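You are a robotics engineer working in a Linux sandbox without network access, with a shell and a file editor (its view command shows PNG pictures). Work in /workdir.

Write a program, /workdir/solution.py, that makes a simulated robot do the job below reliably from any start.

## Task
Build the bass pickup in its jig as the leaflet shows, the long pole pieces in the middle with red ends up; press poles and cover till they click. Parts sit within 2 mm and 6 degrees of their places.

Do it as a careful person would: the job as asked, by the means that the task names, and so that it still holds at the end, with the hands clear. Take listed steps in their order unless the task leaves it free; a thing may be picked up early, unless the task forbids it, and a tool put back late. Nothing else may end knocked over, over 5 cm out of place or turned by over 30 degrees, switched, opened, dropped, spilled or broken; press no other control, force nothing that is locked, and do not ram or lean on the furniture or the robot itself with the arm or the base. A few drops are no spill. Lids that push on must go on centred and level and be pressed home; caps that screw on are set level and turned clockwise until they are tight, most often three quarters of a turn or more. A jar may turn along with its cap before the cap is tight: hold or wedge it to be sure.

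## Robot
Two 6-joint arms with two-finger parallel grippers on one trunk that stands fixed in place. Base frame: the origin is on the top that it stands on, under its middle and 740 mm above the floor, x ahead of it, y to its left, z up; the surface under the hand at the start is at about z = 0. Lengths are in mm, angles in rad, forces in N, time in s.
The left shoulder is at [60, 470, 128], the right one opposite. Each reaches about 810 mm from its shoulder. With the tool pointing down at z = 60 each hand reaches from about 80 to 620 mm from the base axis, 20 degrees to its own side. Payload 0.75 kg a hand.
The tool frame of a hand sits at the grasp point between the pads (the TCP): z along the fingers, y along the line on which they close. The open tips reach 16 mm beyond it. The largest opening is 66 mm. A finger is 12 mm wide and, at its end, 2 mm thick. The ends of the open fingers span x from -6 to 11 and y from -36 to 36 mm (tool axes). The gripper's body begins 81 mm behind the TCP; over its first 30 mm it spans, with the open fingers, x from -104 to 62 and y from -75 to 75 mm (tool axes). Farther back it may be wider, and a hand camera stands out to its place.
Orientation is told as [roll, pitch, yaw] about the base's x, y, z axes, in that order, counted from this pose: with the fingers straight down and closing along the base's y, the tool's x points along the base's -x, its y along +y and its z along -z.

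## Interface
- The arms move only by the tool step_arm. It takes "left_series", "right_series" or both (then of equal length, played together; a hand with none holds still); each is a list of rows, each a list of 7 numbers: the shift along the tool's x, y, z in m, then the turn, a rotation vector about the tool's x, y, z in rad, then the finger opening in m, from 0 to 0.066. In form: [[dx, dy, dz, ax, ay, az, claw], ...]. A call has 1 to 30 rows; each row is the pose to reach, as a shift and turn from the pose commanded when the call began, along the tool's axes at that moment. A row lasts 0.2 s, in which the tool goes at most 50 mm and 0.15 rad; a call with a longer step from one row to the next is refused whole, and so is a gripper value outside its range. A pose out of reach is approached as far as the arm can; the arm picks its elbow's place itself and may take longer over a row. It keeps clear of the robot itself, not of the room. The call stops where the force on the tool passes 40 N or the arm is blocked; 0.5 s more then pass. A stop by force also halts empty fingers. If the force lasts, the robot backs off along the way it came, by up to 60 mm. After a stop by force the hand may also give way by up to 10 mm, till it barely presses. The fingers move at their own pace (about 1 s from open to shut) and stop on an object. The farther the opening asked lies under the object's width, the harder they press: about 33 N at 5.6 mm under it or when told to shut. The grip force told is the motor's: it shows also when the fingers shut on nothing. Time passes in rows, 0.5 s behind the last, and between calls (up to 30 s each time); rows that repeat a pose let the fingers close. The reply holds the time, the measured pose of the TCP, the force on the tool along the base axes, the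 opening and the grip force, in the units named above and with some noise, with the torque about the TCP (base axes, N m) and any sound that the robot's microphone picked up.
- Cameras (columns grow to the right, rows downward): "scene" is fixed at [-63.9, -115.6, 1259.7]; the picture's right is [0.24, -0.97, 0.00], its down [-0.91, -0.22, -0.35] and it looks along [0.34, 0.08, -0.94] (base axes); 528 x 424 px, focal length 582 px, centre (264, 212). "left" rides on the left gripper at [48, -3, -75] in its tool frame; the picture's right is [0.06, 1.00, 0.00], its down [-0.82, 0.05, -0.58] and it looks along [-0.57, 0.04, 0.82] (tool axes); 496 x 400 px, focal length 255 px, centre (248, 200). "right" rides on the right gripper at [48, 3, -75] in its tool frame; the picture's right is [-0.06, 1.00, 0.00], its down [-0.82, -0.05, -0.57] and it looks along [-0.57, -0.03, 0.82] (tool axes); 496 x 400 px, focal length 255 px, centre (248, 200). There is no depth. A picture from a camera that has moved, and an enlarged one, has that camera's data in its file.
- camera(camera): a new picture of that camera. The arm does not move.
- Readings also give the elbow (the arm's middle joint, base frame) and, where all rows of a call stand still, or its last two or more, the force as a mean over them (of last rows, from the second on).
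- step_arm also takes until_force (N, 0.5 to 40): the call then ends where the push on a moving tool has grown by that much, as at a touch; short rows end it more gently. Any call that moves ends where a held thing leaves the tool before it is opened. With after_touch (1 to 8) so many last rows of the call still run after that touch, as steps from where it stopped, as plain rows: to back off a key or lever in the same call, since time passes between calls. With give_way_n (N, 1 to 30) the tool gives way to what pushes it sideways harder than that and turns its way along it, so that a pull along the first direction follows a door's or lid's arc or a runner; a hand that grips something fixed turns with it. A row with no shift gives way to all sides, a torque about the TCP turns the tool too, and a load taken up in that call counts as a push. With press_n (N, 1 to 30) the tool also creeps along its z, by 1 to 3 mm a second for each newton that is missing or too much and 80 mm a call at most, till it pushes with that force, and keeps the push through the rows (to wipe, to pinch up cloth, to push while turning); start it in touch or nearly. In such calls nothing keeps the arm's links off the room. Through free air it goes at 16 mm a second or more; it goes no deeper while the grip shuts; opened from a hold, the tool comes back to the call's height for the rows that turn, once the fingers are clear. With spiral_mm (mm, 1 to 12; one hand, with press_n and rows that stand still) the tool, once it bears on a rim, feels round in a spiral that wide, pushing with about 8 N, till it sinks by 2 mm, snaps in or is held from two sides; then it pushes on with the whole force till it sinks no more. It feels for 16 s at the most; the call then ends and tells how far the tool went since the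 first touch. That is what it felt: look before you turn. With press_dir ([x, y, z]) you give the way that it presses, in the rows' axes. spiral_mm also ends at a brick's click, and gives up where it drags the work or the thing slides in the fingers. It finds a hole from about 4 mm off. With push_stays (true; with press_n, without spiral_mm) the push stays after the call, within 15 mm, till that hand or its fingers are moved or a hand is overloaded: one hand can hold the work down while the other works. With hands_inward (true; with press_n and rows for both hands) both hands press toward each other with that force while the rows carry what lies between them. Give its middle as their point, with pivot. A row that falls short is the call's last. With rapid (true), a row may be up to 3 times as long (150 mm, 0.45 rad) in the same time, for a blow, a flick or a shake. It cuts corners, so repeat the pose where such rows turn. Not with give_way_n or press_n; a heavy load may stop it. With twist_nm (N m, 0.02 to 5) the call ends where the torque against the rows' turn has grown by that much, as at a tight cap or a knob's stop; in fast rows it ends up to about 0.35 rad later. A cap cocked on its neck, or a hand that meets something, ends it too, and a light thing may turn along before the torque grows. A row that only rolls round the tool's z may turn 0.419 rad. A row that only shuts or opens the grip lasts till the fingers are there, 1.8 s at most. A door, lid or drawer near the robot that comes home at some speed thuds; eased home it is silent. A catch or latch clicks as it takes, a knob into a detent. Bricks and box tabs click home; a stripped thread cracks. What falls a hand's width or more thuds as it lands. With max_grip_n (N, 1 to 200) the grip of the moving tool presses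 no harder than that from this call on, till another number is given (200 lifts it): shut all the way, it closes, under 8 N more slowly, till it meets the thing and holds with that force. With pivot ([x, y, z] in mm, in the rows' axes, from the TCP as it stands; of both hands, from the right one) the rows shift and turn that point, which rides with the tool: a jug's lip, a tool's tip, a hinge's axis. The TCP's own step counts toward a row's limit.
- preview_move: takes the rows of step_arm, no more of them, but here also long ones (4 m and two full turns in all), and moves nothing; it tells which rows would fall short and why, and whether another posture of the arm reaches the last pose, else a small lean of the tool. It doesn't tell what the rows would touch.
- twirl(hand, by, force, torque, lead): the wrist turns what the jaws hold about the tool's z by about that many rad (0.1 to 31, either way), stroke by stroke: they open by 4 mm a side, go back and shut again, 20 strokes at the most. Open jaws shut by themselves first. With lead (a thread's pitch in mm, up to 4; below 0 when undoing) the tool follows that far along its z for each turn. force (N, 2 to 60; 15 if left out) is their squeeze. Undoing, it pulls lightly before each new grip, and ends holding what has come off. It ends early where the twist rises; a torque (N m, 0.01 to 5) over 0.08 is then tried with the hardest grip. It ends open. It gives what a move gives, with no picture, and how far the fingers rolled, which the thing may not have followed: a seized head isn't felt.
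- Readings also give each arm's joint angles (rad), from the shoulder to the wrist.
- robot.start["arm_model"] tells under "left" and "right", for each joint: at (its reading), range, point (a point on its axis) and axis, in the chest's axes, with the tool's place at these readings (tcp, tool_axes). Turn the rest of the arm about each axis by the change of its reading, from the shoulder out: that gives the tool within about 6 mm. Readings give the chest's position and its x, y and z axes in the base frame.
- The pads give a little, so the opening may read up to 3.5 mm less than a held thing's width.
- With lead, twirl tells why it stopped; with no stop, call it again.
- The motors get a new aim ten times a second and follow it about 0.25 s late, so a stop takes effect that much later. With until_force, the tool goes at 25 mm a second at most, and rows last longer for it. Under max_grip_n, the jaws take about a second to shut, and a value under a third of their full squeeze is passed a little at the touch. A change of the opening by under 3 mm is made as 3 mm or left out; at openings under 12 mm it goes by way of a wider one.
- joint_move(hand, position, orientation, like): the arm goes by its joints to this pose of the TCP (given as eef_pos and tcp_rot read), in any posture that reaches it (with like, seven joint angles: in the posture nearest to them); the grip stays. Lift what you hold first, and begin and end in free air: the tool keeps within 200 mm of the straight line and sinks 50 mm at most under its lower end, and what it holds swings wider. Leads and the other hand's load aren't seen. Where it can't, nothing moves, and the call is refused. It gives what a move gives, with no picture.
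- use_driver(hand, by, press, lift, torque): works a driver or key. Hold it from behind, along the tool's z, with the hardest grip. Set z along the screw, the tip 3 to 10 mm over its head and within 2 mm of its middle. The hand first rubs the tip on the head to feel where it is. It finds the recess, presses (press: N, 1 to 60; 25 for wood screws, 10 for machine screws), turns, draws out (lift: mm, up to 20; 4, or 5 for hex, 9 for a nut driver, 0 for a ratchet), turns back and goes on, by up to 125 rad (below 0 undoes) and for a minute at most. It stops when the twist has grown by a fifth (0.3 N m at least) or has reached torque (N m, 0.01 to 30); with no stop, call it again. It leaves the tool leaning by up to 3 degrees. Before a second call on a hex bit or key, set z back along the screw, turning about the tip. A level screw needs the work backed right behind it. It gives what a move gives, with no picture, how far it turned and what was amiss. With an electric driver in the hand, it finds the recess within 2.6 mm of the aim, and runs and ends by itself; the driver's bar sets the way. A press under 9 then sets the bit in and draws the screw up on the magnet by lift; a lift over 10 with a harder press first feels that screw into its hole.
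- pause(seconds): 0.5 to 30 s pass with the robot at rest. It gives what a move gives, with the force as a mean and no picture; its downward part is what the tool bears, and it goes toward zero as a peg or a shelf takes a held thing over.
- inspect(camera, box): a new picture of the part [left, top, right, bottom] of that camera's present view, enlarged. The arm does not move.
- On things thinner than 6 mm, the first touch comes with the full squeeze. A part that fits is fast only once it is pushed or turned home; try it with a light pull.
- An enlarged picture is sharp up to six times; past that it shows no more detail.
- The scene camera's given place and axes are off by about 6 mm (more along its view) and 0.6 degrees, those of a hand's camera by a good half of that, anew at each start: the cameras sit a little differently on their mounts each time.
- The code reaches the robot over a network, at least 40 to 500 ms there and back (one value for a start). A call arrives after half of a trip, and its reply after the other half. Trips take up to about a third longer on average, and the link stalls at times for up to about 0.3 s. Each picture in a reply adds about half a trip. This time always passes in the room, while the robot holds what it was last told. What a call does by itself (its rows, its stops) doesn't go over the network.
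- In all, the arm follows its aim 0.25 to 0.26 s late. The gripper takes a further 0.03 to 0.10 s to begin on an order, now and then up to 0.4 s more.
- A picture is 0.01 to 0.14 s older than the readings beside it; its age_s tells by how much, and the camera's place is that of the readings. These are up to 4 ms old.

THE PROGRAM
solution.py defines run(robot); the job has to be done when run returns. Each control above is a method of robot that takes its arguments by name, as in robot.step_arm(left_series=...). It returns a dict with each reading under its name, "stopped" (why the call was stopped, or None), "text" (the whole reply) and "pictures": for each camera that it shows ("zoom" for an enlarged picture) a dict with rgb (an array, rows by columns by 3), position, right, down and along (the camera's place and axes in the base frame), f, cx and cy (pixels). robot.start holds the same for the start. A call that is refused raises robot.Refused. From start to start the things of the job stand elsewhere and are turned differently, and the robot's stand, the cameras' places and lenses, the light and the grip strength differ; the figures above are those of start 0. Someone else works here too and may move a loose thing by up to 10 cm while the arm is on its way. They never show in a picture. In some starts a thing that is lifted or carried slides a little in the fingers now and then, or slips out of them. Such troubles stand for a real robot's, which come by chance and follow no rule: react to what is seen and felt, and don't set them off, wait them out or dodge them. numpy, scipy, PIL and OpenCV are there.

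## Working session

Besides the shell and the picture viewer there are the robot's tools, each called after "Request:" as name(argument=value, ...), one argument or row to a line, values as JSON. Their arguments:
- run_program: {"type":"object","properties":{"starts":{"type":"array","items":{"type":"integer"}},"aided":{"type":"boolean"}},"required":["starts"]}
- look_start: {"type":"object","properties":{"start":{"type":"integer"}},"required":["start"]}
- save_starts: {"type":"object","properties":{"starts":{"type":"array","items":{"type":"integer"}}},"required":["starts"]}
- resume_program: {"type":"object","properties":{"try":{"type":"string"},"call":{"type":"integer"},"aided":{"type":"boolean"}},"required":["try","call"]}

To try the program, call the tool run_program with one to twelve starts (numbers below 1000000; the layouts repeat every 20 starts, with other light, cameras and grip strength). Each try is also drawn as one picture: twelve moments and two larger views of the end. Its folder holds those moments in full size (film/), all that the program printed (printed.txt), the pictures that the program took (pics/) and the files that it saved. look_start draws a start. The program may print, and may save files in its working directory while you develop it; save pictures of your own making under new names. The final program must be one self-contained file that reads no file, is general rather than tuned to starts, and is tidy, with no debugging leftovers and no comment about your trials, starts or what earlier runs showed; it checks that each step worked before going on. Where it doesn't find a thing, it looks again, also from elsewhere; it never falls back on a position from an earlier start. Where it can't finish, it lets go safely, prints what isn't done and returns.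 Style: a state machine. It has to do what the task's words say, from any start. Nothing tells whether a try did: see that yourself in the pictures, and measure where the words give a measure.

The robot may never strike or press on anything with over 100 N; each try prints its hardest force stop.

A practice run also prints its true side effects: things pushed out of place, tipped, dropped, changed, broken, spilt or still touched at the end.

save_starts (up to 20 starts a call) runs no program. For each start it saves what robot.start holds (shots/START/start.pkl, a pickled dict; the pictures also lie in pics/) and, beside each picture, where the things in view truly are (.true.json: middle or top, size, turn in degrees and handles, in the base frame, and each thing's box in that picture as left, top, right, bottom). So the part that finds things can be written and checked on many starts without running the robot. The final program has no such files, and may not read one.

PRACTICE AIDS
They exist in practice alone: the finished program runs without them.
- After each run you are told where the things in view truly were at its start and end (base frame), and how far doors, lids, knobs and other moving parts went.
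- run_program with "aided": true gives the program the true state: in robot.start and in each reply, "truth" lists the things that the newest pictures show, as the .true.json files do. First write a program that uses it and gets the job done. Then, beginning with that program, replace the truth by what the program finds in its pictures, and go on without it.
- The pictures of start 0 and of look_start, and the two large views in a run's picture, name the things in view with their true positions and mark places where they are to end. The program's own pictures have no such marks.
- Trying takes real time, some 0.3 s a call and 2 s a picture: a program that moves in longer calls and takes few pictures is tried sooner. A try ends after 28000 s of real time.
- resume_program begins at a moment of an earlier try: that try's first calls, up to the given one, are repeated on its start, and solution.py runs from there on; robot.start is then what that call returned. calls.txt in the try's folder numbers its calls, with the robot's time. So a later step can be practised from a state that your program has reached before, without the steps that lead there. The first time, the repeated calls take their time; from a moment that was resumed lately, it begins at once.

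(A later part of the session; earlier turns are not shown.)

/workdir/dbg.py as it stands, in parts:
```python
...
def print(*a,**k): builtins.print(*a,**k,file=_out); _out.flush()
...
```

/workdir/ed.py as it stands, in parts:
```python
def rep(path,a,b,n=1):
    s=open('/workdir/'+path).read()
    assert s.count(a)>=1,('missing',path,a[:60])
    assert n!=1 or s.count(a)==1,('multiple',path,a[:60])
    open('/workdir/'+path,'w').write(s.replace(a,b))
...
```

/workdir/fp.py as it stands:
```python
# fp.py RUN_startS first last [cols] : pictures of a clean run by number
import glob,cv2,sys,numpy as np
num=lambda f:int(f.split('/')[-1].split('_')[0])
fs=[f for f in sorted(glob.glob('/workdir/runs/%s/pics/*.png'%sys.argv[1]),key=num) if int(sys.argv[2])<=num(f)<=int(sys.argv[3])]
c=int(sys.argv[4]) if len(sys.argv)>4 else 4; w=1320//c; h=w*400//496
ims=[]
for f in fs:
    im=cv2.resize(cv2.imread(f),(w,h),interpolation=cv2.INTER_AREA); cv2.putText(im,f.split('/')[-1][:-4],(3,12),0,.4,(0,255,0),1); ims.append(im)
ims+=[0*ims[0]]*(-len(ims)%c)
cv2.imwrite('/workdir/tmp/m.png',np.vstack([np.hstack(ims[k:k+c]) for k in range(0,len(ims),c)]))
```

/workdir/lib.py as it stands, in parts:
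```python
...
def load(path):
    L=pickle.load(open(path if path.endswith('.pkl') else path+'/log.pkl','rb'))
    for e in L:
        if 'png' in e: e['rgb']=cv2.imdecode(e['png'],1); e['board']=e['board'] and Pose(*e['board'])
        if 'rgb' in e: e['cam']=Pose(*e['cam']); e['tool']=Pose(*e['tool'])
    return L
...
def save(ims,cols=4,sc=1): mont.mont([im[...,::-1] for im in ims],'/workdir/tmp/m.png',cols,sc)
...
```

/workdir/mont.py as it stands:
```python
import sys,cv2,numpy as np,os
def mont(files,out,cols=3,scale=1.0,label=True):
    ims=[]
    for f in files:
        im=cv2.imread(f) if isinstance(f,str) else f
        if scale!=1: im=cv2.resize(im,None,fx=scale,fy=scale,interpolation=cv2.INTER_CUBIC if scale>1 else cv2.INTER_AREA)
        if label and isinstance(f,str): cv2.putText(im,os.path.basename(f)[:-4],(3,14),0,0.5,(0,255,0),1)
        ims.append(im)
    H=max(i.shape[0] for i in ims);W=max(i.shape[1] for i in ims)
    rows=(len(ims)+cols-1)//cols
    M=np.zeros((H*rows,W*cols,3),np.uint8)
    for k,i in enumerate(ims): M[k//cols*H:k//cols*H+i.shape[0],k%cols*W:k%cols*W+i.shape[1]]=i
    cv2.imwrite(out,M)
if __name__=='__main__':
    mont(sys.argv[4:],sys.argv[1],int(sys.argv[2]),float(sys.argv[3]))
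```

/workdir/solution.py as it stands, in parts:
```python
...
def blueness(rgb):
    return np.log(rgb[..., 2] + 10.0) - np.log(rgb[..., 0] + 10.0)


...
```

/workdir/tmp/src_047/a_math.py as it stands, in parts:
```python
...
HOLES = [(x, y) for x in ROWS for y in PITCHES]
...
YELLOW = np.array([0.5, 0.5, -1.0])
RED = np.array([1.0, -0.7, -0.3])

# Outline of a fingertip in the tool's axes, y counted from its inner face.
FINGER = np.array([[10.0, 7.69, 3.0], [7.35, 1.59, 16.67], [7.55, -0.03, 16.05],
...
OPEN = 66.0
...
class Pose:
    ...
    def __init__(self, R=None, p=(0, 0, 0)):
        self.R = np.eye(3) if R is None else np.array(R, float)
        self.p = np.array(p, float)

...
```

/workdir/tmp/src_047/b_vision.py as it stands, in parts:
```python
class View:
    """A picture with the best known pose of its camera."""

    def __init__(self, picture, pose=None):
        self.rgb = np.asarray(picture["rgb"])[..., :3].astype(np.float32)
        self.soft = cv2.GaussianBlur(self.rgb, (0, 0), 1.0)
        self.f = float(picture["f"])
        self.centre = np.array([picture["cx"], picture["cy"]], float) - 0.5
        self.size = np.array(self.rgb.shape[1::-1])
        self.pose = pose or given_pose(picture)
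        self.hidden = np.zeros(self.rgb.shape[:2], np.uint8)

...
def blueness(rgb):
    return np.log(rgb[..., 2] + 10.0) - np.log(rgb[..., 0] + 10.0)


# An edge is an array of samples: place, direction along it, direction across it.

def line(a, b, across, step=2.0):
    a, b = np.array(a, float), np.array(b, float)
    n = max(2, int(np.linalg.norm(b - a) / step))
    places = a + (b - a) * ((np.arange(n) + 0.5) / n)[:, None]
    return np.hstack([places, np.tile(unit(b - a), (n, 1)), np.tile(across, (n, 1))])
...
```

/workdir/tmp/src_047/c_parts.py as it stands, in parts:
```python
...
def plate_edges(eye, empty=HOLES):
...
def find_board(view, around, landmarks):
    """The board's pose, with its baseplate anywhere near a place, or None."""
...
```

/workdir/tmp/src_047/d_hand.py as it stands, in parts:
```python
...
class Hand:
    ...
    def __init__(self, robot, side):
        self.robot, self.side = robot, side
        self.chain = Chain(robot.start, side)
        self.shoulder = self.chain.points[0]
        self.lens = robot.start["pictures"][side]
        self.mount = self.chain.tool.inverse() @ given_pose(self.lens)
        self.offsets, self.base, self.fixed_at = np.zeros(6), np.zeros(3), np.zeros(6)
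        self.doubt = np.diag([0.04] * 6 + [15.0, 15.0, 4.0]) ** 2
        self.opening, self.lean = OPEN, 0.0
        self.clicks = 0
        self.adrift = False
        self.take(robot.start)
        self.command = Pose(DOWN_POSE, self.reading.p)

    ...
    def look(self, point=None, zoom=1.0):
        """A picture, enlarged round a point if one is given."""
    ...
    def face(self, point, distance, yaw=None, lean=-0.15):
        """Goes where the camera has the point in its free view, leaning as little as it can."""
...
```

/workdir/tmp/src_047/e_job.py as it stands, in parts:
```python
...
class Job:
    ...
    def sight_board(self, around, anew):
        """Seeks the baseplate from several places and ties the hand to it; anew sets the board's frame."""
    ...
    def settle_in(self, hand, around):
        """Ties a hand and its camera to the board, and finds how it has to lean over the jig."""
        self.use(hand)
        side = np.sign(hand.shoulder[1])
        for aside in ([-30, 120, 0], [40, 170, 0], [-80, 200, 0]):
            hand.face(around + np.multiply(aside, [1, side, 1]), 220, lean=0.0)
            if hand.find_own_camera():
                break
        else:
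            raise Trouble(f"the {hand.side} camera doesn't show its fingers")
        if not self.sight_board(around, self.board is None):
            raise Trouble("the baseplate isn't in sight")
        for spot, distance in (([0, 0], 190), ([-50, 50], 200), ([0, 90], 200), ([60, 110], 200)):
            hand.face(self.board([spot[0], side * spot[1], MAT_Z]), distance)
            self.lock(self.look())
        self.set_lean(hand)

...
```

View /workdir/tmp/m.png

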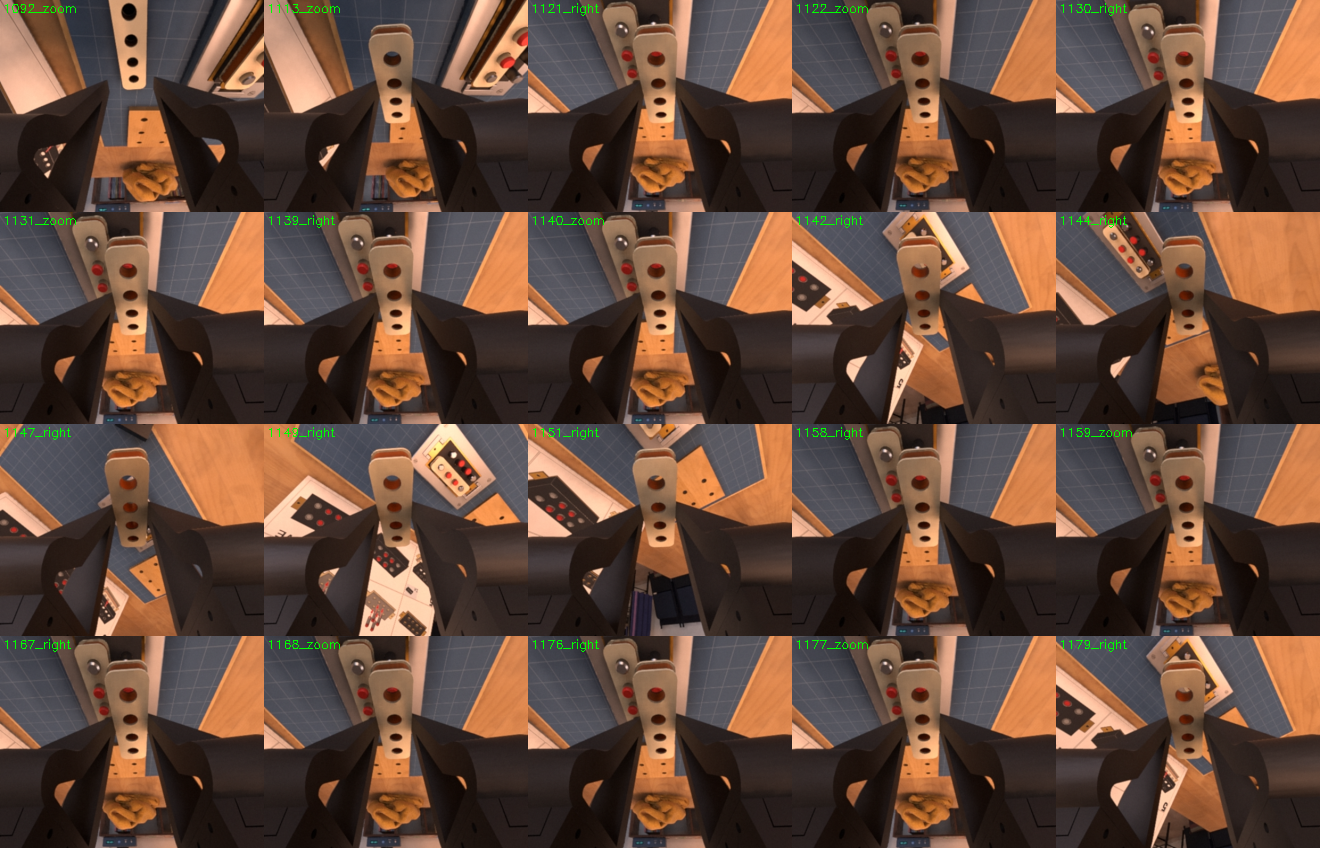

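```bash
cd /workdir && cat lib.py; cat > t45.py <<'E'
import cv2,numpy as np,sys
import solution as S
d='runs/047_start404/pics/'
out=[]
for n in ['1121_right','1035_right','899_right','1142_right','1149_right','005_right']:
    import glob
    f=glob.glob(d+n+'.png')
    if not f: print('no',n); continue
    rgb=cv2.imread(f[0])[...,::-1].astype(np.float32); soft=cv2.GaussianBlur(rgb,(0,0),1.0)
    b=S.blueness(soft)
    vis=cv2.applyColorMap(np.uint8(np.clip((b+0.6)/1.2*255,0,255)),cv2.COLORMAP_JET)
    vis[(np.abs(b-0.12)<0.008)]=0
    out.append(np.vstack([np.uint8(rgb[...,::-1]),vis]))
    print(n,[ (p,np.round(soft[p[1],p[0]]),round(float(b[p[1],p[0]]),2)) for p in [(60,60),(120,100),(330,60),(290,30),(100,220),(460,40)]])
cv2.imwrite('tmp/m.png',cv2.resize(np.hstack(out[:4]),None,fx=.7,fy=.7))
E
python3 t45.py; grep -n "blueness" src/*.py
```

```text
import glob,pickle
for _f in sorted(glob.glob('/workdir/src/[a-y]_*.py')): exec(compile(open(_f).read(),_f,'exec'))
np.set_printoptions(precision=2,suppress=True,linewidth=170)
def load(path):
    L=pickle.load(open(path if path.endswith('.pkl') else path+'/log.pkl','rb'))
    for e in L:
        if 'png' in e: e['rgb']=cv2.imdecode(e['png'],1); e['board']=e['board'] and Pose(*e['board'])
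        if 'rgb' in e: e['cam']=Pose(*e['cam']); e['tool']=Pose(*e['tool'])
    return L
def view_of(e,hide=True):
    v=View(e,e['cam'])
    if hide:
        for B in finger_bodies(e['gap']): v.hide(e['tool'](B))
    return v
import mont
def draw(v,edges,pose=None,img=None,col=(0,255,0)):
    img=np.clip(v.rgb,0,255).astype(np.uint8).copy() if img is None else img
    for e in edges:
        e=e[0] if isinstance(e,tuple) else e
        P=e[:,:3] if pose is None else pose(e[:,:3])
        for u in v.project(P):
            if 0<=u[0]<img.shape[1]-1 and 0<=u[1]<img.shape[0]-1: img[int(round(u[1])),int(round(u[0]))]=col
    return img
def thawed(o):
    if isinstance(o,str) and o.startswith('__part__'): return globals()[o[8:]]
    if isinstance(o,dict):
        d={k:thawed(v) for k,v in o.items() if k!='__cls__'}
        if '__cls__' in o:
            x=object.__new__(globals()[o['__cls__']]); vars(x).update(d); return x
        return d
    if isinstance(o,(list,tuple)): return type(o)(thawed(v) for v in o)
    return o
def save(ims,cols=4,sc=1): mont.mont([im[...,::-1] for im in ims],'/workdir/tmp/m.png',cols,sc)
note=lambda:''
1121_right [((60, 60), array([73., 74., 83.], dtype=float32), 0.12), ((120, 100), array([71., 72., 80.], dtype=float32), 0.1), ((330, 60), array([79., 81., 90.], dtype=float32), 0.11), ((290, 30), array([241., 178., 146.], dtype=float32), -0.48), ((100, 220), array([41., 31., 29.], dtype=float32), -0.26), ((460, 40), array([238., 147.,  88.], dtype=float32), -0.93)]
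1035_right [((60, 60), array([58., 54., 60.], dtype=float32), 0.02), ((120, 100), array([72., 60., 60.], dtype=float32), -0.15), ((330, 60), array([254., 205., 169.], dtype=float32), -0.39), ((290, 30), array([26., 18., 16.], dtype=float32), -0.35), ((100, 220), array([30., 19., 14.], dtype=float32), -0.51), ((460, 40), array([90., 89., 98.], dtype=float32), 0.08)]
899_right [((60, 60), array([67., 67., 75.], dtype=float32), 0.1), ((120, 100), array([61., 62., 70.], dtype=float32), 0.12), ((330, 60), array([79., 78., 86.], dtype=float32), 0.08), ((290, 30), array([202., 149., 122.], dtype=float32), -0.47), ((100, 220), array([48., 36., 33.], dtype=float32), -0.29), ((460, 40), array([236., 147.,  90.], dtype=float32), -0.9)]
1142_right [((60, 60), array([86., 84., 94.], dtype=float32), 0.08), ((120, 100), array([81., 83., 93.], dtype=float32), 0.12), ((330, 60), array([ 95.,  93., 101.], dtype=float32), 0.05), ((290, 30), array([104.,  89.,  87.], dtype=float32), -0.16), ((100, 220), array([56., 41., 35.], dtype=float32), -0.38), ((460, 40), array([244., 150.,  89.], dtype=float32), -0.94)]
1149_right [((60, 60), array([212., 133.,  79.], dtype=float32), -0.92), ((120, 100), array([192., 118.,  70.], dtype=float32), -0.93), ((330, 60), array([170., 121.,  89.], dtype=float32), -0.6), ((290, 30), array([80., 77., 84.], dtype=float32), 0.04), ((100, 220), array([55., 39., 33.], dtype=float32), -0.42), ((460, 40), array([92., 91., 99.], dtype=float32), 0.07)]
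no 005_right
src/b_vision.py:76:def blueness(rgb):
src/b_vision.py:131:        score = score * (blueness(colours).min(1) > 0.1)[:, None]
src/c_parts.py:66:    blue = cv2.erode((blueness(view.soft) > 0.12).astype(np.uint8), np.ones((7, 7), np.uint8))
src/c_parts.py:76:    blue = ((blueness(colours) > 0.12) & view.sees(pixels)).astype(np.uint8)
src/c_parts.py:427:    return np.exp(-((blueness(rgb) + 0.05) / 0.3) ** 2) * np.clip((170 - rgb @ LIGHT) / 50, 0, 1)
src/e_job.py:206:        return np.mean(blueness(image[around & seen]) > 0.12) > 0.95 if np.mean(seen[around]) > 0.5 else False
```

View /workdir/tmp/m.png

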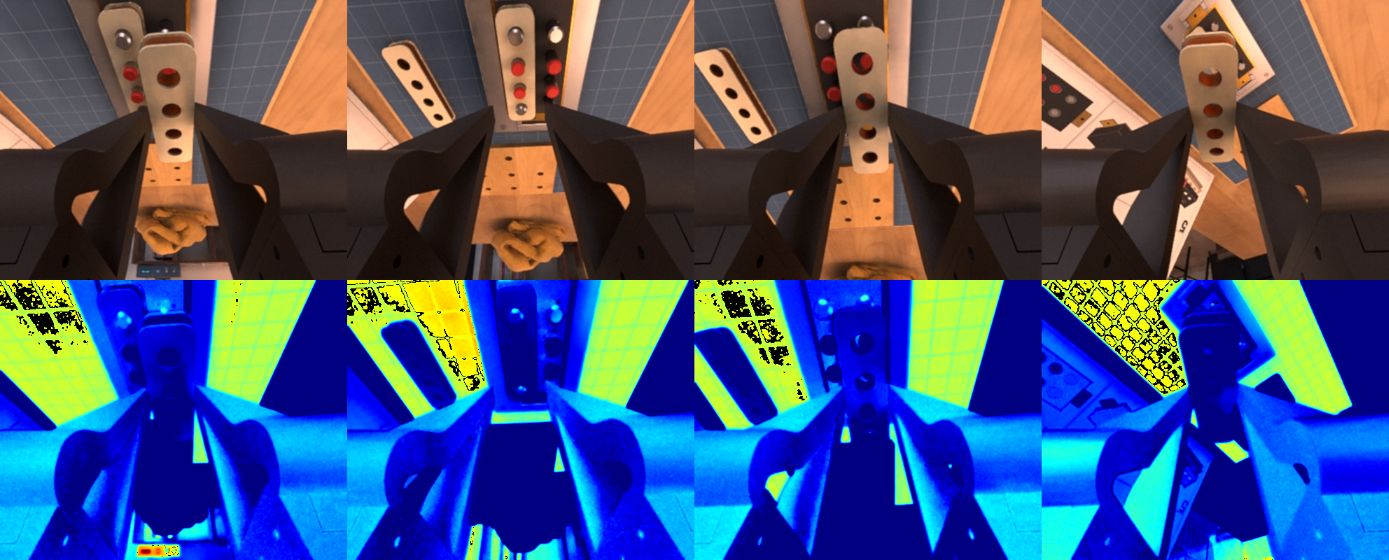

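```bash
cd /workdir && ls runs/047_start404/pics | head -12; ls shots | tr '\n' ' '; cat > t46.py <<'E'
import cv2,numpy as np,sys,glob,os,pickle
import solution as S
seen={}
for d in sorted(glob.glob('runs/*_start*')):
    s=int(d.split('start')[1].split('_')[0])
    if os.path.exists(d+'/pics/000_left.png'): seen[s]=d
print(len(seen))
rows=[]
for s,d in sorted(seen.items()):
    r=[s]
    for side in ('left','right'):
        rgb=cv2.imread(d+'/pics/000_%s.png'%side)[...,::-1].astype(np.float32); soft=cv2.GaussianBlur(rgb,(0,0),2.0)
        L=np.log(soft+10); b=L[...,2]-L[...,0]; g=L[...,1]-(L[...,0]+L[...,2])/2
        top=b[:230]; t=np.percentile(top,93); m=top>t-0.12
        fing=np.zeros(b.shape,bool); fing[260:,:70]=1; fing[260:,-70:]=1
        r+=[np.median(top[m]),np.median(g[:230][m]),np.median(soft[:230][m]@S.LIGHT),m.mean(),np.median(b[fing]),np.median(g[fing])]
    rows.append(r)
rows=np.array(rows); np.save('tmp/cast.npy',rows)
np.set_printoptions(precision=2,suppress=True,linewidth=170)
print(np.percentile(rows,[0,5,25,50,75,95,100],axis=0))
o=np.argsort(np.minimum(rows[:,1],rows[:,7])); print(rows[o[:10]]); print(rows[o[-6:]])
E
python3 t46.py
```

```text
000_left.json
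000_left.png
000_right.json
000_right.png
000_scene.json
000_scene.png
003_zoom.json
003_zoom.png
006_right.json
006_right.png
008_right.json
008_right.png
0 1 10 11 12 13 14 15 16 17 18 19 2 3 4 5 6 7 8 9 86
[[  0.     0.14  -0.03  62.29   0.11  -0.35  -0.06   0.09  -0.05  55.05   0.24  -0.49  -0.06]
 [  4.25   0.27  -0.02  70.54   0.13  -0.3   -0.04   0.27  -0.02  67.74   0.27  -0.28  -0.04]
 [ 23.25   0.35  -0.01  79.46   0.18  -0.2   -0.03   0.36  -0.01  75.86   0.31  -0.22  -0.02]
 [115.5    0.39  -0.    86.23   0.2   -0.14  -0.02   0.41   0.    82.18   0.34  -0.15  -0.02]
 [313.75   0.43   0.01  98.95   0.22  -0.1   -0.01   0.45   0.01  88.13   0.38  -0.11  -0.  ]
 [406.75   0.48   0.02 113.35   0.24  -0.02   0.     0.5    0.02 102.65   0.44  -0.04   0.01]
 [411.     0.53   0.03 120.95   0.28   0.02   0.01   0.57   0.03 109.07   0.45   0.04   0.01]]
[[404.     0.4    0.01  70.46   0.19  -0.13  -0.01   0.09  -0.05  83.5    0.38  -0.49  -0.06]
 [ 12.     0.14  -0.01 104.55   0.22  -0.35  -0.03   0.36   0.03  95.4    0.42  -0.16   0.  ]
 [317.     0.44   0.    93.45   0.27  -0.11  -0.02   0.21  -0.04  67.88   0.32  -0.33  -0.06]
 [157.     0.31   0.02  92.47   0.19  -0.16   0.     0.22   0.01  90.19   0.42  -0.26  -0.  ]
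 [321.     0.23   0.    79.38   0.14  -0.3   -0.03   0.27   0.    83.55   0.35  -0.31  -0.01]
 [ 45.     0.24   0.03  82.59   0.18  -0.3    0.     0.32   0.01  75.09   0.36  -0.26  -0.01]
 [  9.     0.27   0.02 113.41   0.22  -0.21   0.     0.25   0.01  98.74   0.34  -0.28  -0.  ]
 [  4.     0.26  -0.03  70.76   0.19  -0.29  -0.06   0.48  -0.    67.7    0.35  -0.08  -0.02]
 [  5.     0.28   0.01 102.74   0.19  -0.21  -0.02   0.27  -0.02  88.99   0.36  -0.24  -0.04]
 [313.     0.27   0.01  72.86   0.14  -0.22  -0.02   0.32   0.    73.21   0.29  -0.26  -0.01]]
[[307.     0.46  -0.02  83.13   0.21  -0.04  -0.03   0.5   -0.    65.14   0.28  -0.04  -0.02]
 [316.     0.48   0.    77.64   0.23   0.02  -0.02   0.47   0.    65.91   0.31  -0.04  -0.02]
 [408.     0.47  -0.    80.79   0.24  -0.13  -0.02   0.49   0.    78.91   0.29  -0.09  -0.02]
 [322.     0.49   0.01 112.28   0.23  -0.1   -0.01   0.53   0.01 103.46   0.44  -0.07  -0.  ]
 [105.     0.49  -0.01  90.36   0.18  -0.03  -0.03   0.52   0.    83.9    0.4   -0.03  -0.02]
 [  3.     0.52   0.01 105.85   0.22   0.    -0.01   0.57   0.03  85.67   0.38   0.04   0.01]]
```

```bash
cd /workdir && ls runs/047_start400/pics/*.png | sed 's/.*\///' | sort -n | awk -F_ '$1>740 && $1<930' | tr '\n' ' '; grep -v "step_arm$\|inspect$\|camera$" runs/047_start400/calls.txt | head; python3 fp.py 047_start400 790 905 4
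```

```text
751_left.png 752_zoom.png 754_left.png 755_zoom.png 756_zoom.png 764_zoom.png 788_zoom.png 797_left.png 798_zoom.png 804_zoom.png 805_zoom.png 823_zoom.png 832_left.png 833_zoom.png 842_left.png 867_left.png 868_zoom.png 877_left.png 901_left.png 902_zoom.png 908_right.png 909_zoom.png 918_zoom.png 845 911.8 s joint_move
```

View /workdir/tmp/m.png

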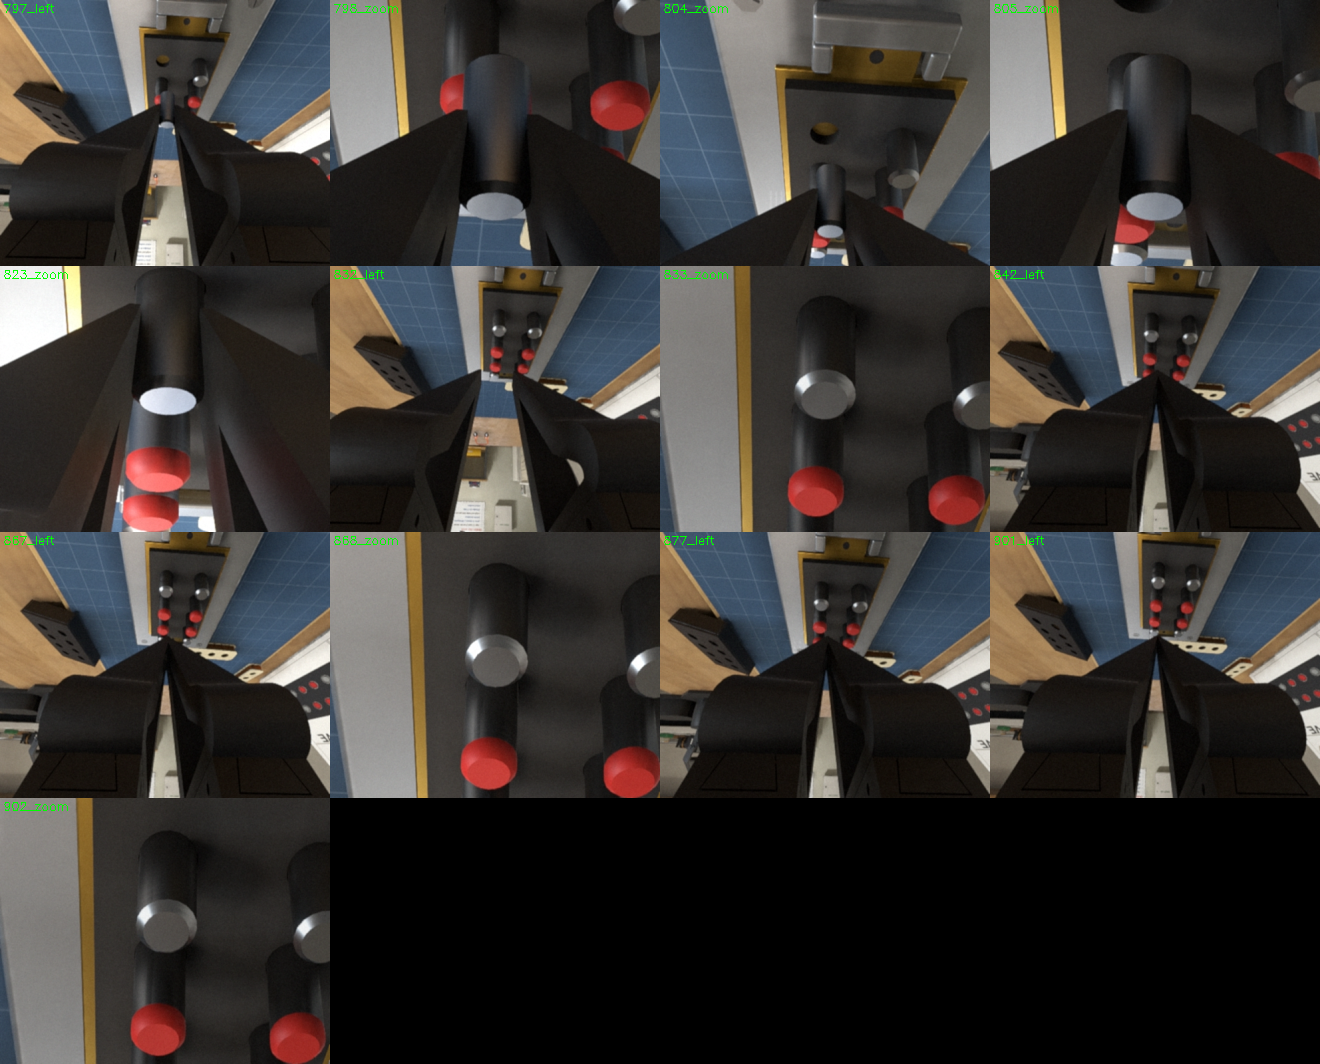

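```bash
cd /workdir && grep -l "no click" runs/*/printed.txt; cat dbg.py | head -90; cat dbgrun.py
```

```text
runs/047_start400/printed.txt
import pickle, builtins, os, time as _time
LOG=[]; STATES=[]; CALLS=[0]; TAG=['']; JOB=[]
np.set_printoptions(precision=2,suppress=True,linewidth=190,legacy='1.25')
_out=open('dbg.txt','w')
def print(*a,**k): builtins.print(*a,**k,file=_out); _out.flush()
_look=Hand.look
def _l(self,point=None,zoom=1.0):
    v=_look(self,point,zoom); keep(v,self.side,self.pose,self.gap,self.reply['time']); return v
def keep(v,side,pose,gap,t):
    ok,j=cv2.imencode('.png',v.rgb.astype(np.uint8))
    LOG.append(dict(tag=TAG[0],side=side,png=j,f=v.f,cx=v.centre[0]+.5,cy=v.centre[1]+.5,cam=(v.pose.R,v.pose.p),tool=(pose.R,pose.p),gap=gap,t=t,job=freeze({k:x for k,x in vars(JOB[0]).items() if k not in('left','right','tries','hand')}) if JOB else None,board=None if not JOB or JOB[0].board is None else (JOB[0].board.R,JOB[0].board.p)))
Hand.look=_l
def tag(t): TAG[0]=t
def note(): return '#%d t%d'%(len(LOG),LOG[-1]['t'] if LOG else 0)
def dump(): pickle.dump(LOG,open('log.pkl','wb')); pickle.dump(STATES,open('states.pkl','wb'))
class Counted:
    def __init__(s,r): s._r=r; s.start=r.start; s.Refused=r.Refused
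    def __getattr__(s,n):
        f=getattr(s._r,n)
        def g(**k):
            CALLS[0]+=1
            return f(**k)
        return g
def freeze(o,top=False):
    if isinstance(o,Counted): return '__robot__'
    if isinstance(o,(Pole,Slab)): return '__part__'+{LONG:'LONG',SHORT:'SHORT',COIL:'COIL',COVER:'COVER'}[o]
    if isinstance(o,Hand) and not top: return '__hand__'+o.side
    if isinstance(o,dict): return {k:(freeze(v,k in('left','right')) if k not in('pictures','rgb') else None) for k,v in o.items()}
    if isinstance(o,list): return [freeze(v) for v in o]
    if isinstance(o,tuple): return tuple(freeze(v) for v in o)
    if type(o).__name__=='method': return '__method__'+o.__name__
    if hasattr(o,'__dict__') and type(o).__name__ in globals(): return {'__cls__':type(o).__name__,**freeze(vars(o))}
    return o
def thaw(o,robot):
    if isinstance(o,str) and o=='__robot__': return robot
    if isinstance(o,str) and o.startswith('__part__'): return globals()[o[8:]]
    if isinstance(o,dict):
        d={k:thaw(v,robot) for k,v in o.items() if k!='__cls__'}
        if '__cls__' in o:
            x=object.__new__(globals()[o['__cls__']]); vars(x).update(d); return x
        return d
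    if isinstance(o,list): return [thaw(v,robot) for v in o]
    if isinstance(o,tuple): return tuple(thaw(v,robot) for v in o)
    return o
def begin(robot):
    robot=Counted(robot)
    if robot.start['time']>0.5:
        name,calls,t,frozen=pickle.load(open('/workdir/resume.pkl','rb')); job=thaw(frozen,robot); CALLS[0]=calls
        for k,v in vars(job).items():
            if isinstance(v,str) and v.startswith('__hand__'): setattr(job,k,getattr(job,v[8:]))
            if isinstance(v,str) and v.startswith('__method__'): setattr(job,k,getattr(job,v[10:]))
        for h in (job.left,job.right): h.lens['rgb']=np.zeros((400,496,3),np.uint8)
        print('resumed',name,calls,t,robot.start['time'])
    else: job,name=Job(robot),'locate'
    job.robot=robot; JOB.append(job); return job,getattr(job,name)
def drive(job,state,until=lambda s:False):
    while state:
        tag(state.__name__); STATES.append((state.__name__,CALLS[0],max(job.left.reply['time'],job.right.reply['time']),freeze(job)))
        if until(state): return state
        state=state()
def guarded(f):
    try: f()
    except Trouble as t: print('TROUBLE',t,TAG,note())
    except Exception:
        import traceback; print(traceback.format_exc()); builtins.print('CRASH')
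    finally: dump()
MOVES=[]
_play=Hand.play
def _p(self,path):
    r=_play(self,path)
    MOVES.append(dict(tag=TAG[0],side=self.side,t=self.reply['time'],n=len(path),c=self.chain.inverse(self.command,self.q)[0],q=self.q.copy(),cmd=self.command.p.copy(),read=self.reading.p.copy(),pose=(self.pose.R,self.pose.p),f=self.force.copy(),m=np.array(self.reply[self.side+'_wrist_torque']),gap=self.gap,call=CALLS[0],pics=len(LOG)))
    return r
Hand.play=_p
_dump=dump
def dump(): _dump(); pickle.dump(MOVES,open('moves.pkl','wb'))
def run(robot):
    job,state=begin(robot)
    guarded(lambda: (drive(job,state),print('DONE',note())))
    guarded(job.wind_up)
```

```bash
cd /workdir && cat > t47.py <<'E'
import cv2,numpy as np,sys,glob,os,pickle
import solution as S
seen={}
for d in sorted(glob.glob('runs/*_start*')):
    s=int(d.split('start')[1].split('_')[0])
    if os.path.exists(d+'/pics/000_left.png'): seen[s]=d
rows=[]
for s,d in sorted(seen.items()):
    for side in ('left','right'):
        rgb=cv2.imread(d+'/pics/000_%s.png'%side)[...,::-1].astype(np.float32); soft=cv2.GaussianBlur(rgb,(0,0),2.0)
        L=np.log(soft+1); b=L[...,2]-L[...,0]
        top=b[:230]; t=np.percentile(top,93); m=top>t-0.12
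        fing=np.zeros(b.shape,bool); fing[260:,:70]=1; fing[260:,-70:]=1
        rows.append([s,side=='right',*np.median(soft[:230][m],0),*np.median(soft[fing],0),*soft[fing].mean(0)])
rows=np.array(rows)
np.set_printoptions(precision=3,suppress=True,linewidth=170)
print(np.percentile(rows,[0,5,50,95,100],axis=0))
mat=np.log(rows[:,4]/rows[:,2]); 
for nm,f in (('median',np.log(rows[:,7]/rows[:,5])),('mean',np.log(rows[:,10]/rows[:,8]))):
    p=np.polyfit(f,mat,1); print(nm,p,mat.std(),(mat-np.polyval(p,f)).std(),np.percentile(mat-np.polyval(p,f),[0,2,98,100]),np.median(f),np.median(mat))
print(np.median(np.log(rows[:,9]/np.sqrt(rows[:,8]*rows[:,10]))))
print(rows[rows[:,0]==404],rows[rows[:,0]==12])
ims=[cv2.resize(cv2.imread(seen[s]+'/pics/000_%s.png'%side),None,fx=.66,fy=.66) for s,side in ((404,'left'),(404,'right'),(12,'left'),(3,'right'))]
cv2.imwrite('tmp/m.png',np.hstack(ims))
E
python3 t47.py
```

```text
[[  0.      0.     44.086  53.281  67.9    11.788   9.069   8.147  22.472  18.448  15.971]
 [  4.      0.     52.149  65.864  84.192  18.354  16.447  15.58   30.308  27.124  24.176]
 [115.5     0.5    66.222  83.197 102.883  28.558  25.976  24.276  42.249  37.806  33.524]
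 [407.      1.     88.464 107.336 135.757  36.858  34.392  32.331  62.064  50.683  46.53 ]
 [411.      1.     99.64  118.649 146.843  41.18   36.768  37.227  77.829  67.55   57.373]]
median [0.549 0.528] 0.08339909728641594 0.052833629018770194 [-0.149 -0.119  0.116  0.143] -0.15818295251062559 0.4535398022032371
mean [0.324 0.528] 0.08339909728641594 0.07161528343981508 [-0.255 -0.143  0.134  0.151] -0.25618207583391583 0.4535398022032371
-0.012829378773112814
[[404.      0.     55.103  70.076  86.751  15.924  14.32   14.199  26.262  23.73   22.127]
 [404.      1.     80.179  80.565  90.006  36.285  24.844  19.294  67.243  44.173  31.584]] [[ 12.      0.     96.73  104.037 113.471  38.235  29.288  24.163  60.255  49.796  42.47 ]
 [ 12.      1.     76.051  95.977 114.246  31.126  28.99   26.378  45.515  39.246  31.801]]
```

View /workdir/tmp/m.png

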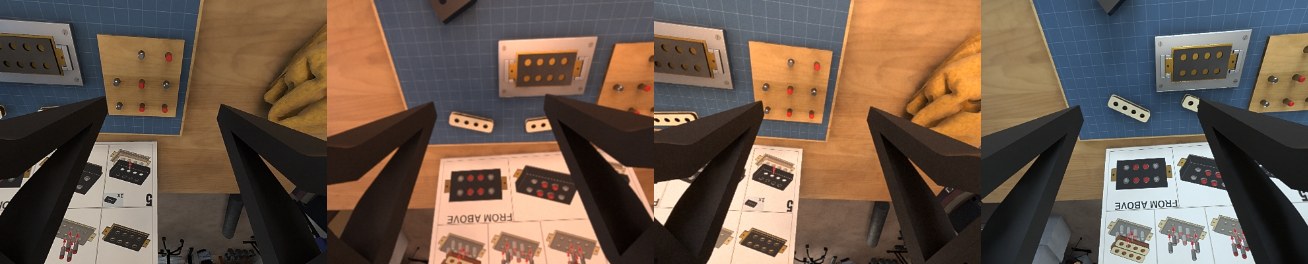

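```bash
cd /workdir && grep -l "no click" runs/*/dbg.txt; grep -n "dbg$" src/*.py | cut -c1-200 | head -40; sed -n 1,40p runs/046_start300/dbg.txt | cut -c1-200
```

```text
src/a_math.py:58:SHOW = False  # dbg
src/c_parts.py:96:    if not good: print(' no fix', tally.tolist(), note())  # dbg
src/c_parts.py:183:            if share(tally) < 0.7: print('  held tally', depth, tally.tolist(), note())  # dbg
src/c_parts.py:197:        if SHOW: print('  standing tally', tally.tolist(), note())  # dbg
src/c_parts.py:245:        if SHOW: print('  lying tally', tally.tolist(), reds, round(np.degrees(pose.tilt)), note())  # dbg
src/c_parts.py:325:        if SHOW or share(tally) < 0.8: print('  slab tally', tally.tolist(), note())  # dbg
src/c_parts.py:362:            if SHOW: print('  tumbled', tally.tolist(), pose.p, pose.R[:, 2])  # dbg
src/c_parts.py:417:        if SHOW or share(tally) < 0.7 or not threaded: print('  in place tally', [t[0].tolist() for _, t in fits], light, threaded, note())  # dbg
src/d_hand.py:94:        if 'heard' in reply['text']: print(' [%s %s]' % (re.search('heard.*', reply['text'])[0][:60], list(arguments)[0]), end=' ')  # dbg
src/d_hand.py:161:            print('  ADRIFT', self.reply["stopped"], [l for l in self.reply['text'].split('\n') if not l.startswith(('left_','right_','chest'))], off.p, note())  # dbg
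src/d_hand.py:204:            print('  by joints', len(path), 'low %.0f' % min(pose.p[2] for pose in path), note())  # dbg
src/d_hand.py:247:            if firm < 99 and above < 4: print('%.1f/%.0f' % (-self.miss(way)[1], self.force[2]), end=' ')  # dbg
src/e_job.py:108:            old = hand.pose  # dbg
src/e_job.py:111:            if np.linalg.norm(hand.pose.p - old.p) > 4: print(' fix', hand.side, hand.pose.p - old.p, note())  # dbg
src/e_job.py:176:                if np.linalg.norm(held.p - self.held.p) > 1.0: print('  slid', held.p - self.held.p, round(np.degrees(lean_of(held) - lean_of(self.held)), 1), note())  # dbg
src/e_job.py:191:                print(' placed', off, 'tilt %.1f' % np.degrees(pose.tilt), note())  # dbg
src/e_job.py:336:        print(' aim', aside[:2], '%.1f askew %.3f' % (hand.miss(way)[1], hand.askew(way)), end=' ')  # dbg
src/e_job.py:343:        print('IN %.1f' % depth, hand.miss(way)[0][:2], hand.force, note())  # dbg
src/e_job.py:348:        print('  top', pose and (pose(part.top) - self.board(self.place + part.top), round(np.degrees(pose.tilt), 1)))  # dbg
src/e_job.py:359:            print('%.1f/%.0f(%.1f,%.1f)' % (-above, hand.force[2], *aside[:2]), end=' ')  # dbg
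src/e_job.py:376:        print(' RELOCATE', note())  # dbg
src/e_job.py:387:        print('PART', len(self.built), self.part.name, note())  # dbg
src/e_job.py:421:        print(' hold', hand.side, 'lean %.2f' % lean_of(self.hold.inverse()), self.hold(TIP), round(opening), "ENDS" * bool(by_ends(self.hold.inverse())), 'at', self.board.inverse()(s
src/e_job.py:431:            print('  CANNOT', hand.miss(way), note())  # dbg
src/e_job.py:436:            print('  GONE', note())  # dbg
src/e_job.py:444:            print('  again', hand.miss(way), hand.askew(way))  # dbg
src/e_job.py:447:            print('  BLOCKED', hand.miss(way), note())  # dbg
src/e_job.py:451:        print(' grasp', hand.miss(way)[0], '%.1f' % hand.miss(way)[1], note())  # dbg
src/e_job.py:472:        print(' hover', aside, '%.1f askew %.3f' % (above, hand.askew(way)), note())  # dbg
src/e_job.py:488:        print(' MISS', note())  # dbg
src/e_job.py:498:            print('  JAMMED', rise, note())  # dbg
src/e_job.py:502:            print('  NOT THERE', note())  # dbg
src/e_job.py:530:        print('CLICK' if hand.clicks > self.clicks else 'silent', hand.miss(way)[0][:2], hand.force, note())  # dbg
src/e_job.py:540:            print(' LOST', note())  # dbg
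src/e_job.py:547:        print(' SETDOWN', self.board.inverse()(tool.p), 'lean %.2f' % lean_of(self.held), note())  # dbg
src/e_job.py:562:        print(' rest %.1f' % hand.miss(Way(hand, tool, middle))[1], hand.force, note())  # dbg
PART 0 long pole #12 t28
 hold left lean 0.50 [-0.   0.  13.5] 25  at [ 35.07 172.9   12.11] tilt 0.1 #14 t30
-0.3/5  grasp [-0.64 -0.15  0.  ] 0.3 #15 t40
 hover [ 0.53 -0.64  0.  ] 20.1 askew 0.014 #18 t61
MODE {'drop': False, 'off': array([ 2.62, -7.31,  0.  ]), 'n': 0}
 aim [-0.44 -0.15] 2.8 askew 0.007 -1.5/-2 -0.2/-1 0.0/-1 -0.3/-2 -0.6/-1 -0.9/-0 -1.4/1 -1.6/2 1.5/1 2.8/2 2.8/1 4.0/2 IN 4.0 [ 0.07 -0.14] [  7.2 -10.1   2.4] #20 t62
  top (array([-0.14, -0.47,  0.21]), 1.1)
 placed [-0.17  0.47  0.84] tilt 0.3 #23 t82
-1.8/-1(-0.7,0.1) -0.3/6(-0.5,-0.2)  [heard: snap left_series] 0.5/6(-0.5,-0.1) CLICK [-0.54 -0.14] [-4.7  7.6  5.6] #24 t86
 placed [-0.1   0.35  0.04] tilt 0.1 #26 t98
PART 1 long pole #26 t98
 hold left lean 0.50 [-0.  -0.  13.5] 25  at [ 79.96 172.98  11.98] tilt 0.0 #28 t100
0.8/4  grasp [-0.42  0.28  0.  ] -0.8 #29 t110
 hover [-0.24  0.91  0.  ] 21.6 askew 0.016 #32 t135
 aim [0.87 0.38] 1.6 askew 0.007 -1.1/2 0.6/5 0.6/4 0.6/4 1.4/4 3.2/3 IN 3.2 [-0.63 -0.07] [ 5.1 -6.7  3.1] #34 t138
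  top (array([-0.86,  0.05,  1.32]), 1.3)
 placed [-0.08  1.05  1.58] tilt 0.7 #37 t155
-1.2/0(-0.2,0.2) -1.0/6(-0.7,-0.2) -0.6/10(-0.9,-0.6)  [heard: snap left_series] -0.0/9(-0.4,0.2) CLICK [-0.43  0.18] [-2.   2.   9.1] #38 t160
 placed [0.17 0.79 0.74] tilt 0.7 #40 t170
PART 2 long pole #40 t170
 hold left lean 0.50 [-0.  -0.  13.5] 25  at [ -9.52 214.72  12.06] tilt 0.1 #42 t173
0.8/5  grasp [0.37 0.19 0.  ] -0.8 #43 t182
 hover [-0.91 -0.82  0.  ] 27.8 askew 0.019 #46 t202
 aim [0.97 0.98] 2.9 askew 0.011 -2.1/-2 -0.7/0 -1.1/-1 -0.4/-1 1.0/-2 0.9/-0 0.5/-0 0.2/0 -0.1/-1 -0.4/1 -0.2/2 2.9/2 IN 2.9 [-0.13 -0.45] [  7.3 -11.3   1.8] #48 t205
  top (array([-0.3 , -0.75,  1.36]), 1.2)
 placed [-0.19  0.6   1.03] tilt 0.3 #51 t225
-1.7/1(-0.0,-0.2) -0.8/6(-1.0,-1.3)  [heard: snap left_series] 0.2/6(-0.2,-0.2) CLICK [-0.22 -0.24] [-3.6  7.   6.1] #52 t231
 placed [-0.17  0.89  0.29] tilt 0.3 #54 t240
PART 3 long pole #54 t240
 hold left lean 0.50 [-0.  -0.  13.5] 25  at [ 79.98 214.79  11.97] tilt 0.1 #56 t243
0.0/5  grasp [0.02 0.56 0.  ] -0.0 #57 t253
 hover [-0.84  0.56  0.  ] 26.3 askew 0.017 #60 t275
 aim [-0.25  0.01] 2.4 askew 0.006 -2.3/2 -0.8/3 0.1/3 0.6/4 0.9/4 1.0/4 1.4/3 1.7/5 3.9/5 IN 3.9 [ 0.27 -0.62] [ 3.6 -4.9  5.2] #62 t278
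  top (array([ 0.19, -0.8 ,  0.38]), 1.1)
 placed [0.44 0.49 1.72] tilt 0.7 #65 t298
-2.1/4(1.0,0.6) -1.2/5(1.2,0.3) -1.2/9(1.2,0.3) -0.6/12(1.0,1.3) -0.9/12(-0.0,1.0)  [heard: snap left_series] 0.0/13(0.5,1.4) CLICK [0.45 1.42] [ 0.7 -1.5 12.9] #66 t304
 placed [0.1  1.07 0.75] tilt 0.8 #68 t319
PART 4 short pole #68 t319
 hold left lean 0.50 [-0.  -0.  13.5] 25  at [ 35.19 214.89  12.04] tilt 0.0 #71 t322
 grasp [0.8  0.39 0.  ] 0.3 #72 t332
```

```bash
cd /workdir && cat > t48.py <<'E'
import cv2,numpy as np,sys,glob,os
import solution as S
num=lambda f:int(f.split('/')[-1].split('_')[0])
seen={}
for d in sorted(glob.glob('runs/0[34]*_start*')):
    s=int(d.split('start')[1].split('_')[0])
    if os.path.exists(d+'/pics/003_zoom.png'): seen[s]=d
rows=[]
for s,d in sorted(seen.items()):
    for side in ('left','right'):
        fs=[f for f in sorted(glob.glob(d+'/pics/*_%s.png'%side),key=num) if num(f)>0]
        if not fs: continue
        rgb=cv2.imread(fs[0])[...,::-1].astype(np.float32); soft=cv2.GaussianBlur(rgb,(0,0),1.0)
        b=S.blueness(soft); m=b>np.percentile(b,88)
        c=np.median(soft[m],0); L=np.log(c); 
        rows.append([s,side=='right',*(L-L.mean()),np.mean(b>np.percentile(b,88)-0.2),np.median(b[m]),np.percentile(b,88)])
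rows=np.array(rows)
np.set_printoptions(precision=3,suppress=True,linewidth=170)
print(len(rows)); print(np.percentile(rows,[0,5,50,95,100],axis=0)); print(rows[np.isin(rows[:,0],(404,12,3))])
E
python3 t48.py; cat ed.py; grep -n "View(" src/*.py lib.py dbg*.py
```

```text
162
[[  0.      0.     -0.344  -0.037   0.086   0.175   0.113   0.072]
 [  4.      0.     -0.288  -0.011   0.165   0.186   0.285   0.256]
 [117.      0.5    -0.236   0.003   0.236   0.203   0.419   0.385]
 [406.      1.     -0.162   0.017   0.288   0.25    0.51    0.486]
 [411.      1.     -0.049   0.025   0.319   0.274   0.574   0.552]]
[[  3.      0.     -0.305   0.007   0.298   0.192   0.532   0.508]
 [  3.      1.     -0.344   0.025   0.319   0.208   0.574   0.552]
 [ 12.      0.     -0.091  -0.005   0.096   0.2     0.167   0.143]
 [ 12.      1.     -0.225   0.019   0.206   0.208   0.376   0.344]
 [404.      0.     -0.248   0.01    0.238   0.197   0.418   0.393]
 [404.      1.     -0.049  -0.037   0.086   0.234   0.113   0.072]]
def rep(path,a,b,n=1):
    s=open('/workdir/'+path).read()
    assert s.count(a)>=1,('missing',path,a[:60])
    assert n!=1 or s.count(a)==1,('multiple',path,a[:60])
    open('/workdir/'+path,'w').write(s.replace(a,b))
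def between(path,a,b,new):
    s=open('/workdir/'+path).read(); i=s.index(a); j=s.index(b,i+1) if b else len(s)
    open('/workdir/'+path,'w').write(s[:i]+new+s[j:])
src/d_hand.py:282:            camera = View(self.lens, self.pose @ self.mount)
src/d_hand.py:290:        view = View(picture, self.pose @ self.mount)
lib.py:11:    v=View(e,e['cam'])
```

```bash
cd /workdir && python3 - <<'E'
from ed import *
rep('src/a_math.py','''RED = np.array([1.0, -0.7, -0.3])
''','''RED = np.array([1.0, -0.7, -0.3])
MAT_COLOUR = np.array([0.79, 1.0, 1.27])
''')
rep('src/b_vision.py','''    def __init__(self, picture, pose=None):
        self.rgb = np.asarray(picture["rgb"])[..., :3].astype(np.float32)
''','''    def __init__(self, picture, pose=None, gains=(1.0, 1.0, 1.0)):
        self.rgb = np.minimum(np.asarray(picture["rgb"])[..., :3] * gains, 255 * min(gains)).astype(np.float32)
''')
rep('src/b_vision.py','''    return np.log(rgb[..., 2] + 10.0) - np.log(rgb[..., 0] + 10.0)
''','''    return np.log(rgb[..., 2] + 10.0) - np.log(rgb[..., 0] + 10.0)


def white_balance(view):
    """The gains that take out a camera's colour cast: the bluest eighth of the view is the mat."""
    blue = blueness(view.soft)
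    gains = MAT_COLOUR / (np.median(view.soft[blue >= np.percentile(blue, 88)], 0) + 1)
    return gains / gains.mean()
''')
rep('src/d_hand.py','''        self.opening, self.lean = OPEN, 0.0
''','''        self.opening, self.lean, self.gains = OPEN, 0.0, np.ones(3)
''')
rep('src/d_hand.py','''        view = View(picture, self.pose @ self.mount)
''','''        view = View(picture, self.pose @ self.mount, self.gains)
''')
rep('src/e_job.py','''        if not self.sight_board(around, self.board is None):
''','''        hand.face(around, 270)
        hand.gains = white_balance(hand.look())
        print(' gains', hand.side, hand.gains)  # dbg
        if not self.sight_board(around, self.board is None):
''')
E
cat > t49.py <<'E'
from lib import *
import json
d='runs/047_start404/pics/'
def pic(n):
    p=json.load(open(d+n+'.json')); p['rgb']=cv2.imread(d+n+'.png')[...,::-1]; return p
g=white_balance(View(pic('006_right'))); print(g)
for n in ['006_right','1142_right','1144_right','1149_right','1179_right']:
    for gains in ((1,1,1),g):
        v=View(pic(n),None,gains)
        r=find_board(v,np.array([345,-50,32.]),lambda eye: plate_edges(eye,HOLES if n[0]=='0' else []))
        print(n,np.round(gains,2),None if r is None else (r.p,np.degrees(r.yaw)))
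save([np.uint8(View(pic(n),None,gg).rgb) for n in ('1121_right','1036_zoom') for gg in ((1,1,1),g)],4,.66)
E
python3 t49.py; head -c 600 runs/047_start404/pics/006_right.json
```

```text
[0.82 1.03 1.15]
006_right [1 1 1] (array([360.52, -37.83,  -8.61]), np.float64(-1.2895890060147066))
006_right [0.82 1.03 1.15] (array([360.3 , -39.89,  -3.01]), np.float64(-1.4981686625109776))
1142_right [1 1 1] (array([360.43, -38.97,  -4.87]), np.float64(-1.58777739074107))
1142_right [0.82 1.03 1.15] (array([359.58, -38.41,  -2.17]), np.float64(-1.3319382748763222))
 no fix [[34, 132], [0, 0], [0, 0], [0, 0]] 
 no fix [[0, 132], [0, 0], [0, 0], [0, 0]] 
1144_right [1 1 1] None
 no fix [[27, 132], [0, 0], [0, 2], [0, 3]] 
 no fix [[0, 132], [0, 0], [18, 28], [0, 19]] 
1144_right [0.82 1.03 1.15] None
 no fix [[81, 132], [0, 0], [0, 6], [0, 19]] 
 no fix [[8, 132], [0, 0], [2, 27], [1, 33]] 
1149_right [1 1 1] None
1149_right [0.82 1.03 1.15] (array([363.31, -42.3 ,  -6.36]), np.float64(-1.0529839657946052))
1179_right [1 1 1] (array([360.38, -38.38,  -5.52]), np.float64(-1.6271207081306212))
1179_right [0.82 1.03 1.15] (array([359.49, -38.25,  -2.2 ]), np.float64(-1.364848964396962))
{"position": [310.1, -98.3, 300.5], "right": [-0.7953, 0.6062, -0.0012], "down": [0.5023, 0.6601, 0.5586], "along": [0.3394, 0.4436, -0.8294], "f": 254.8, "cx": 248.0, "cy": 200.0, "age_s": 0.026}
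```

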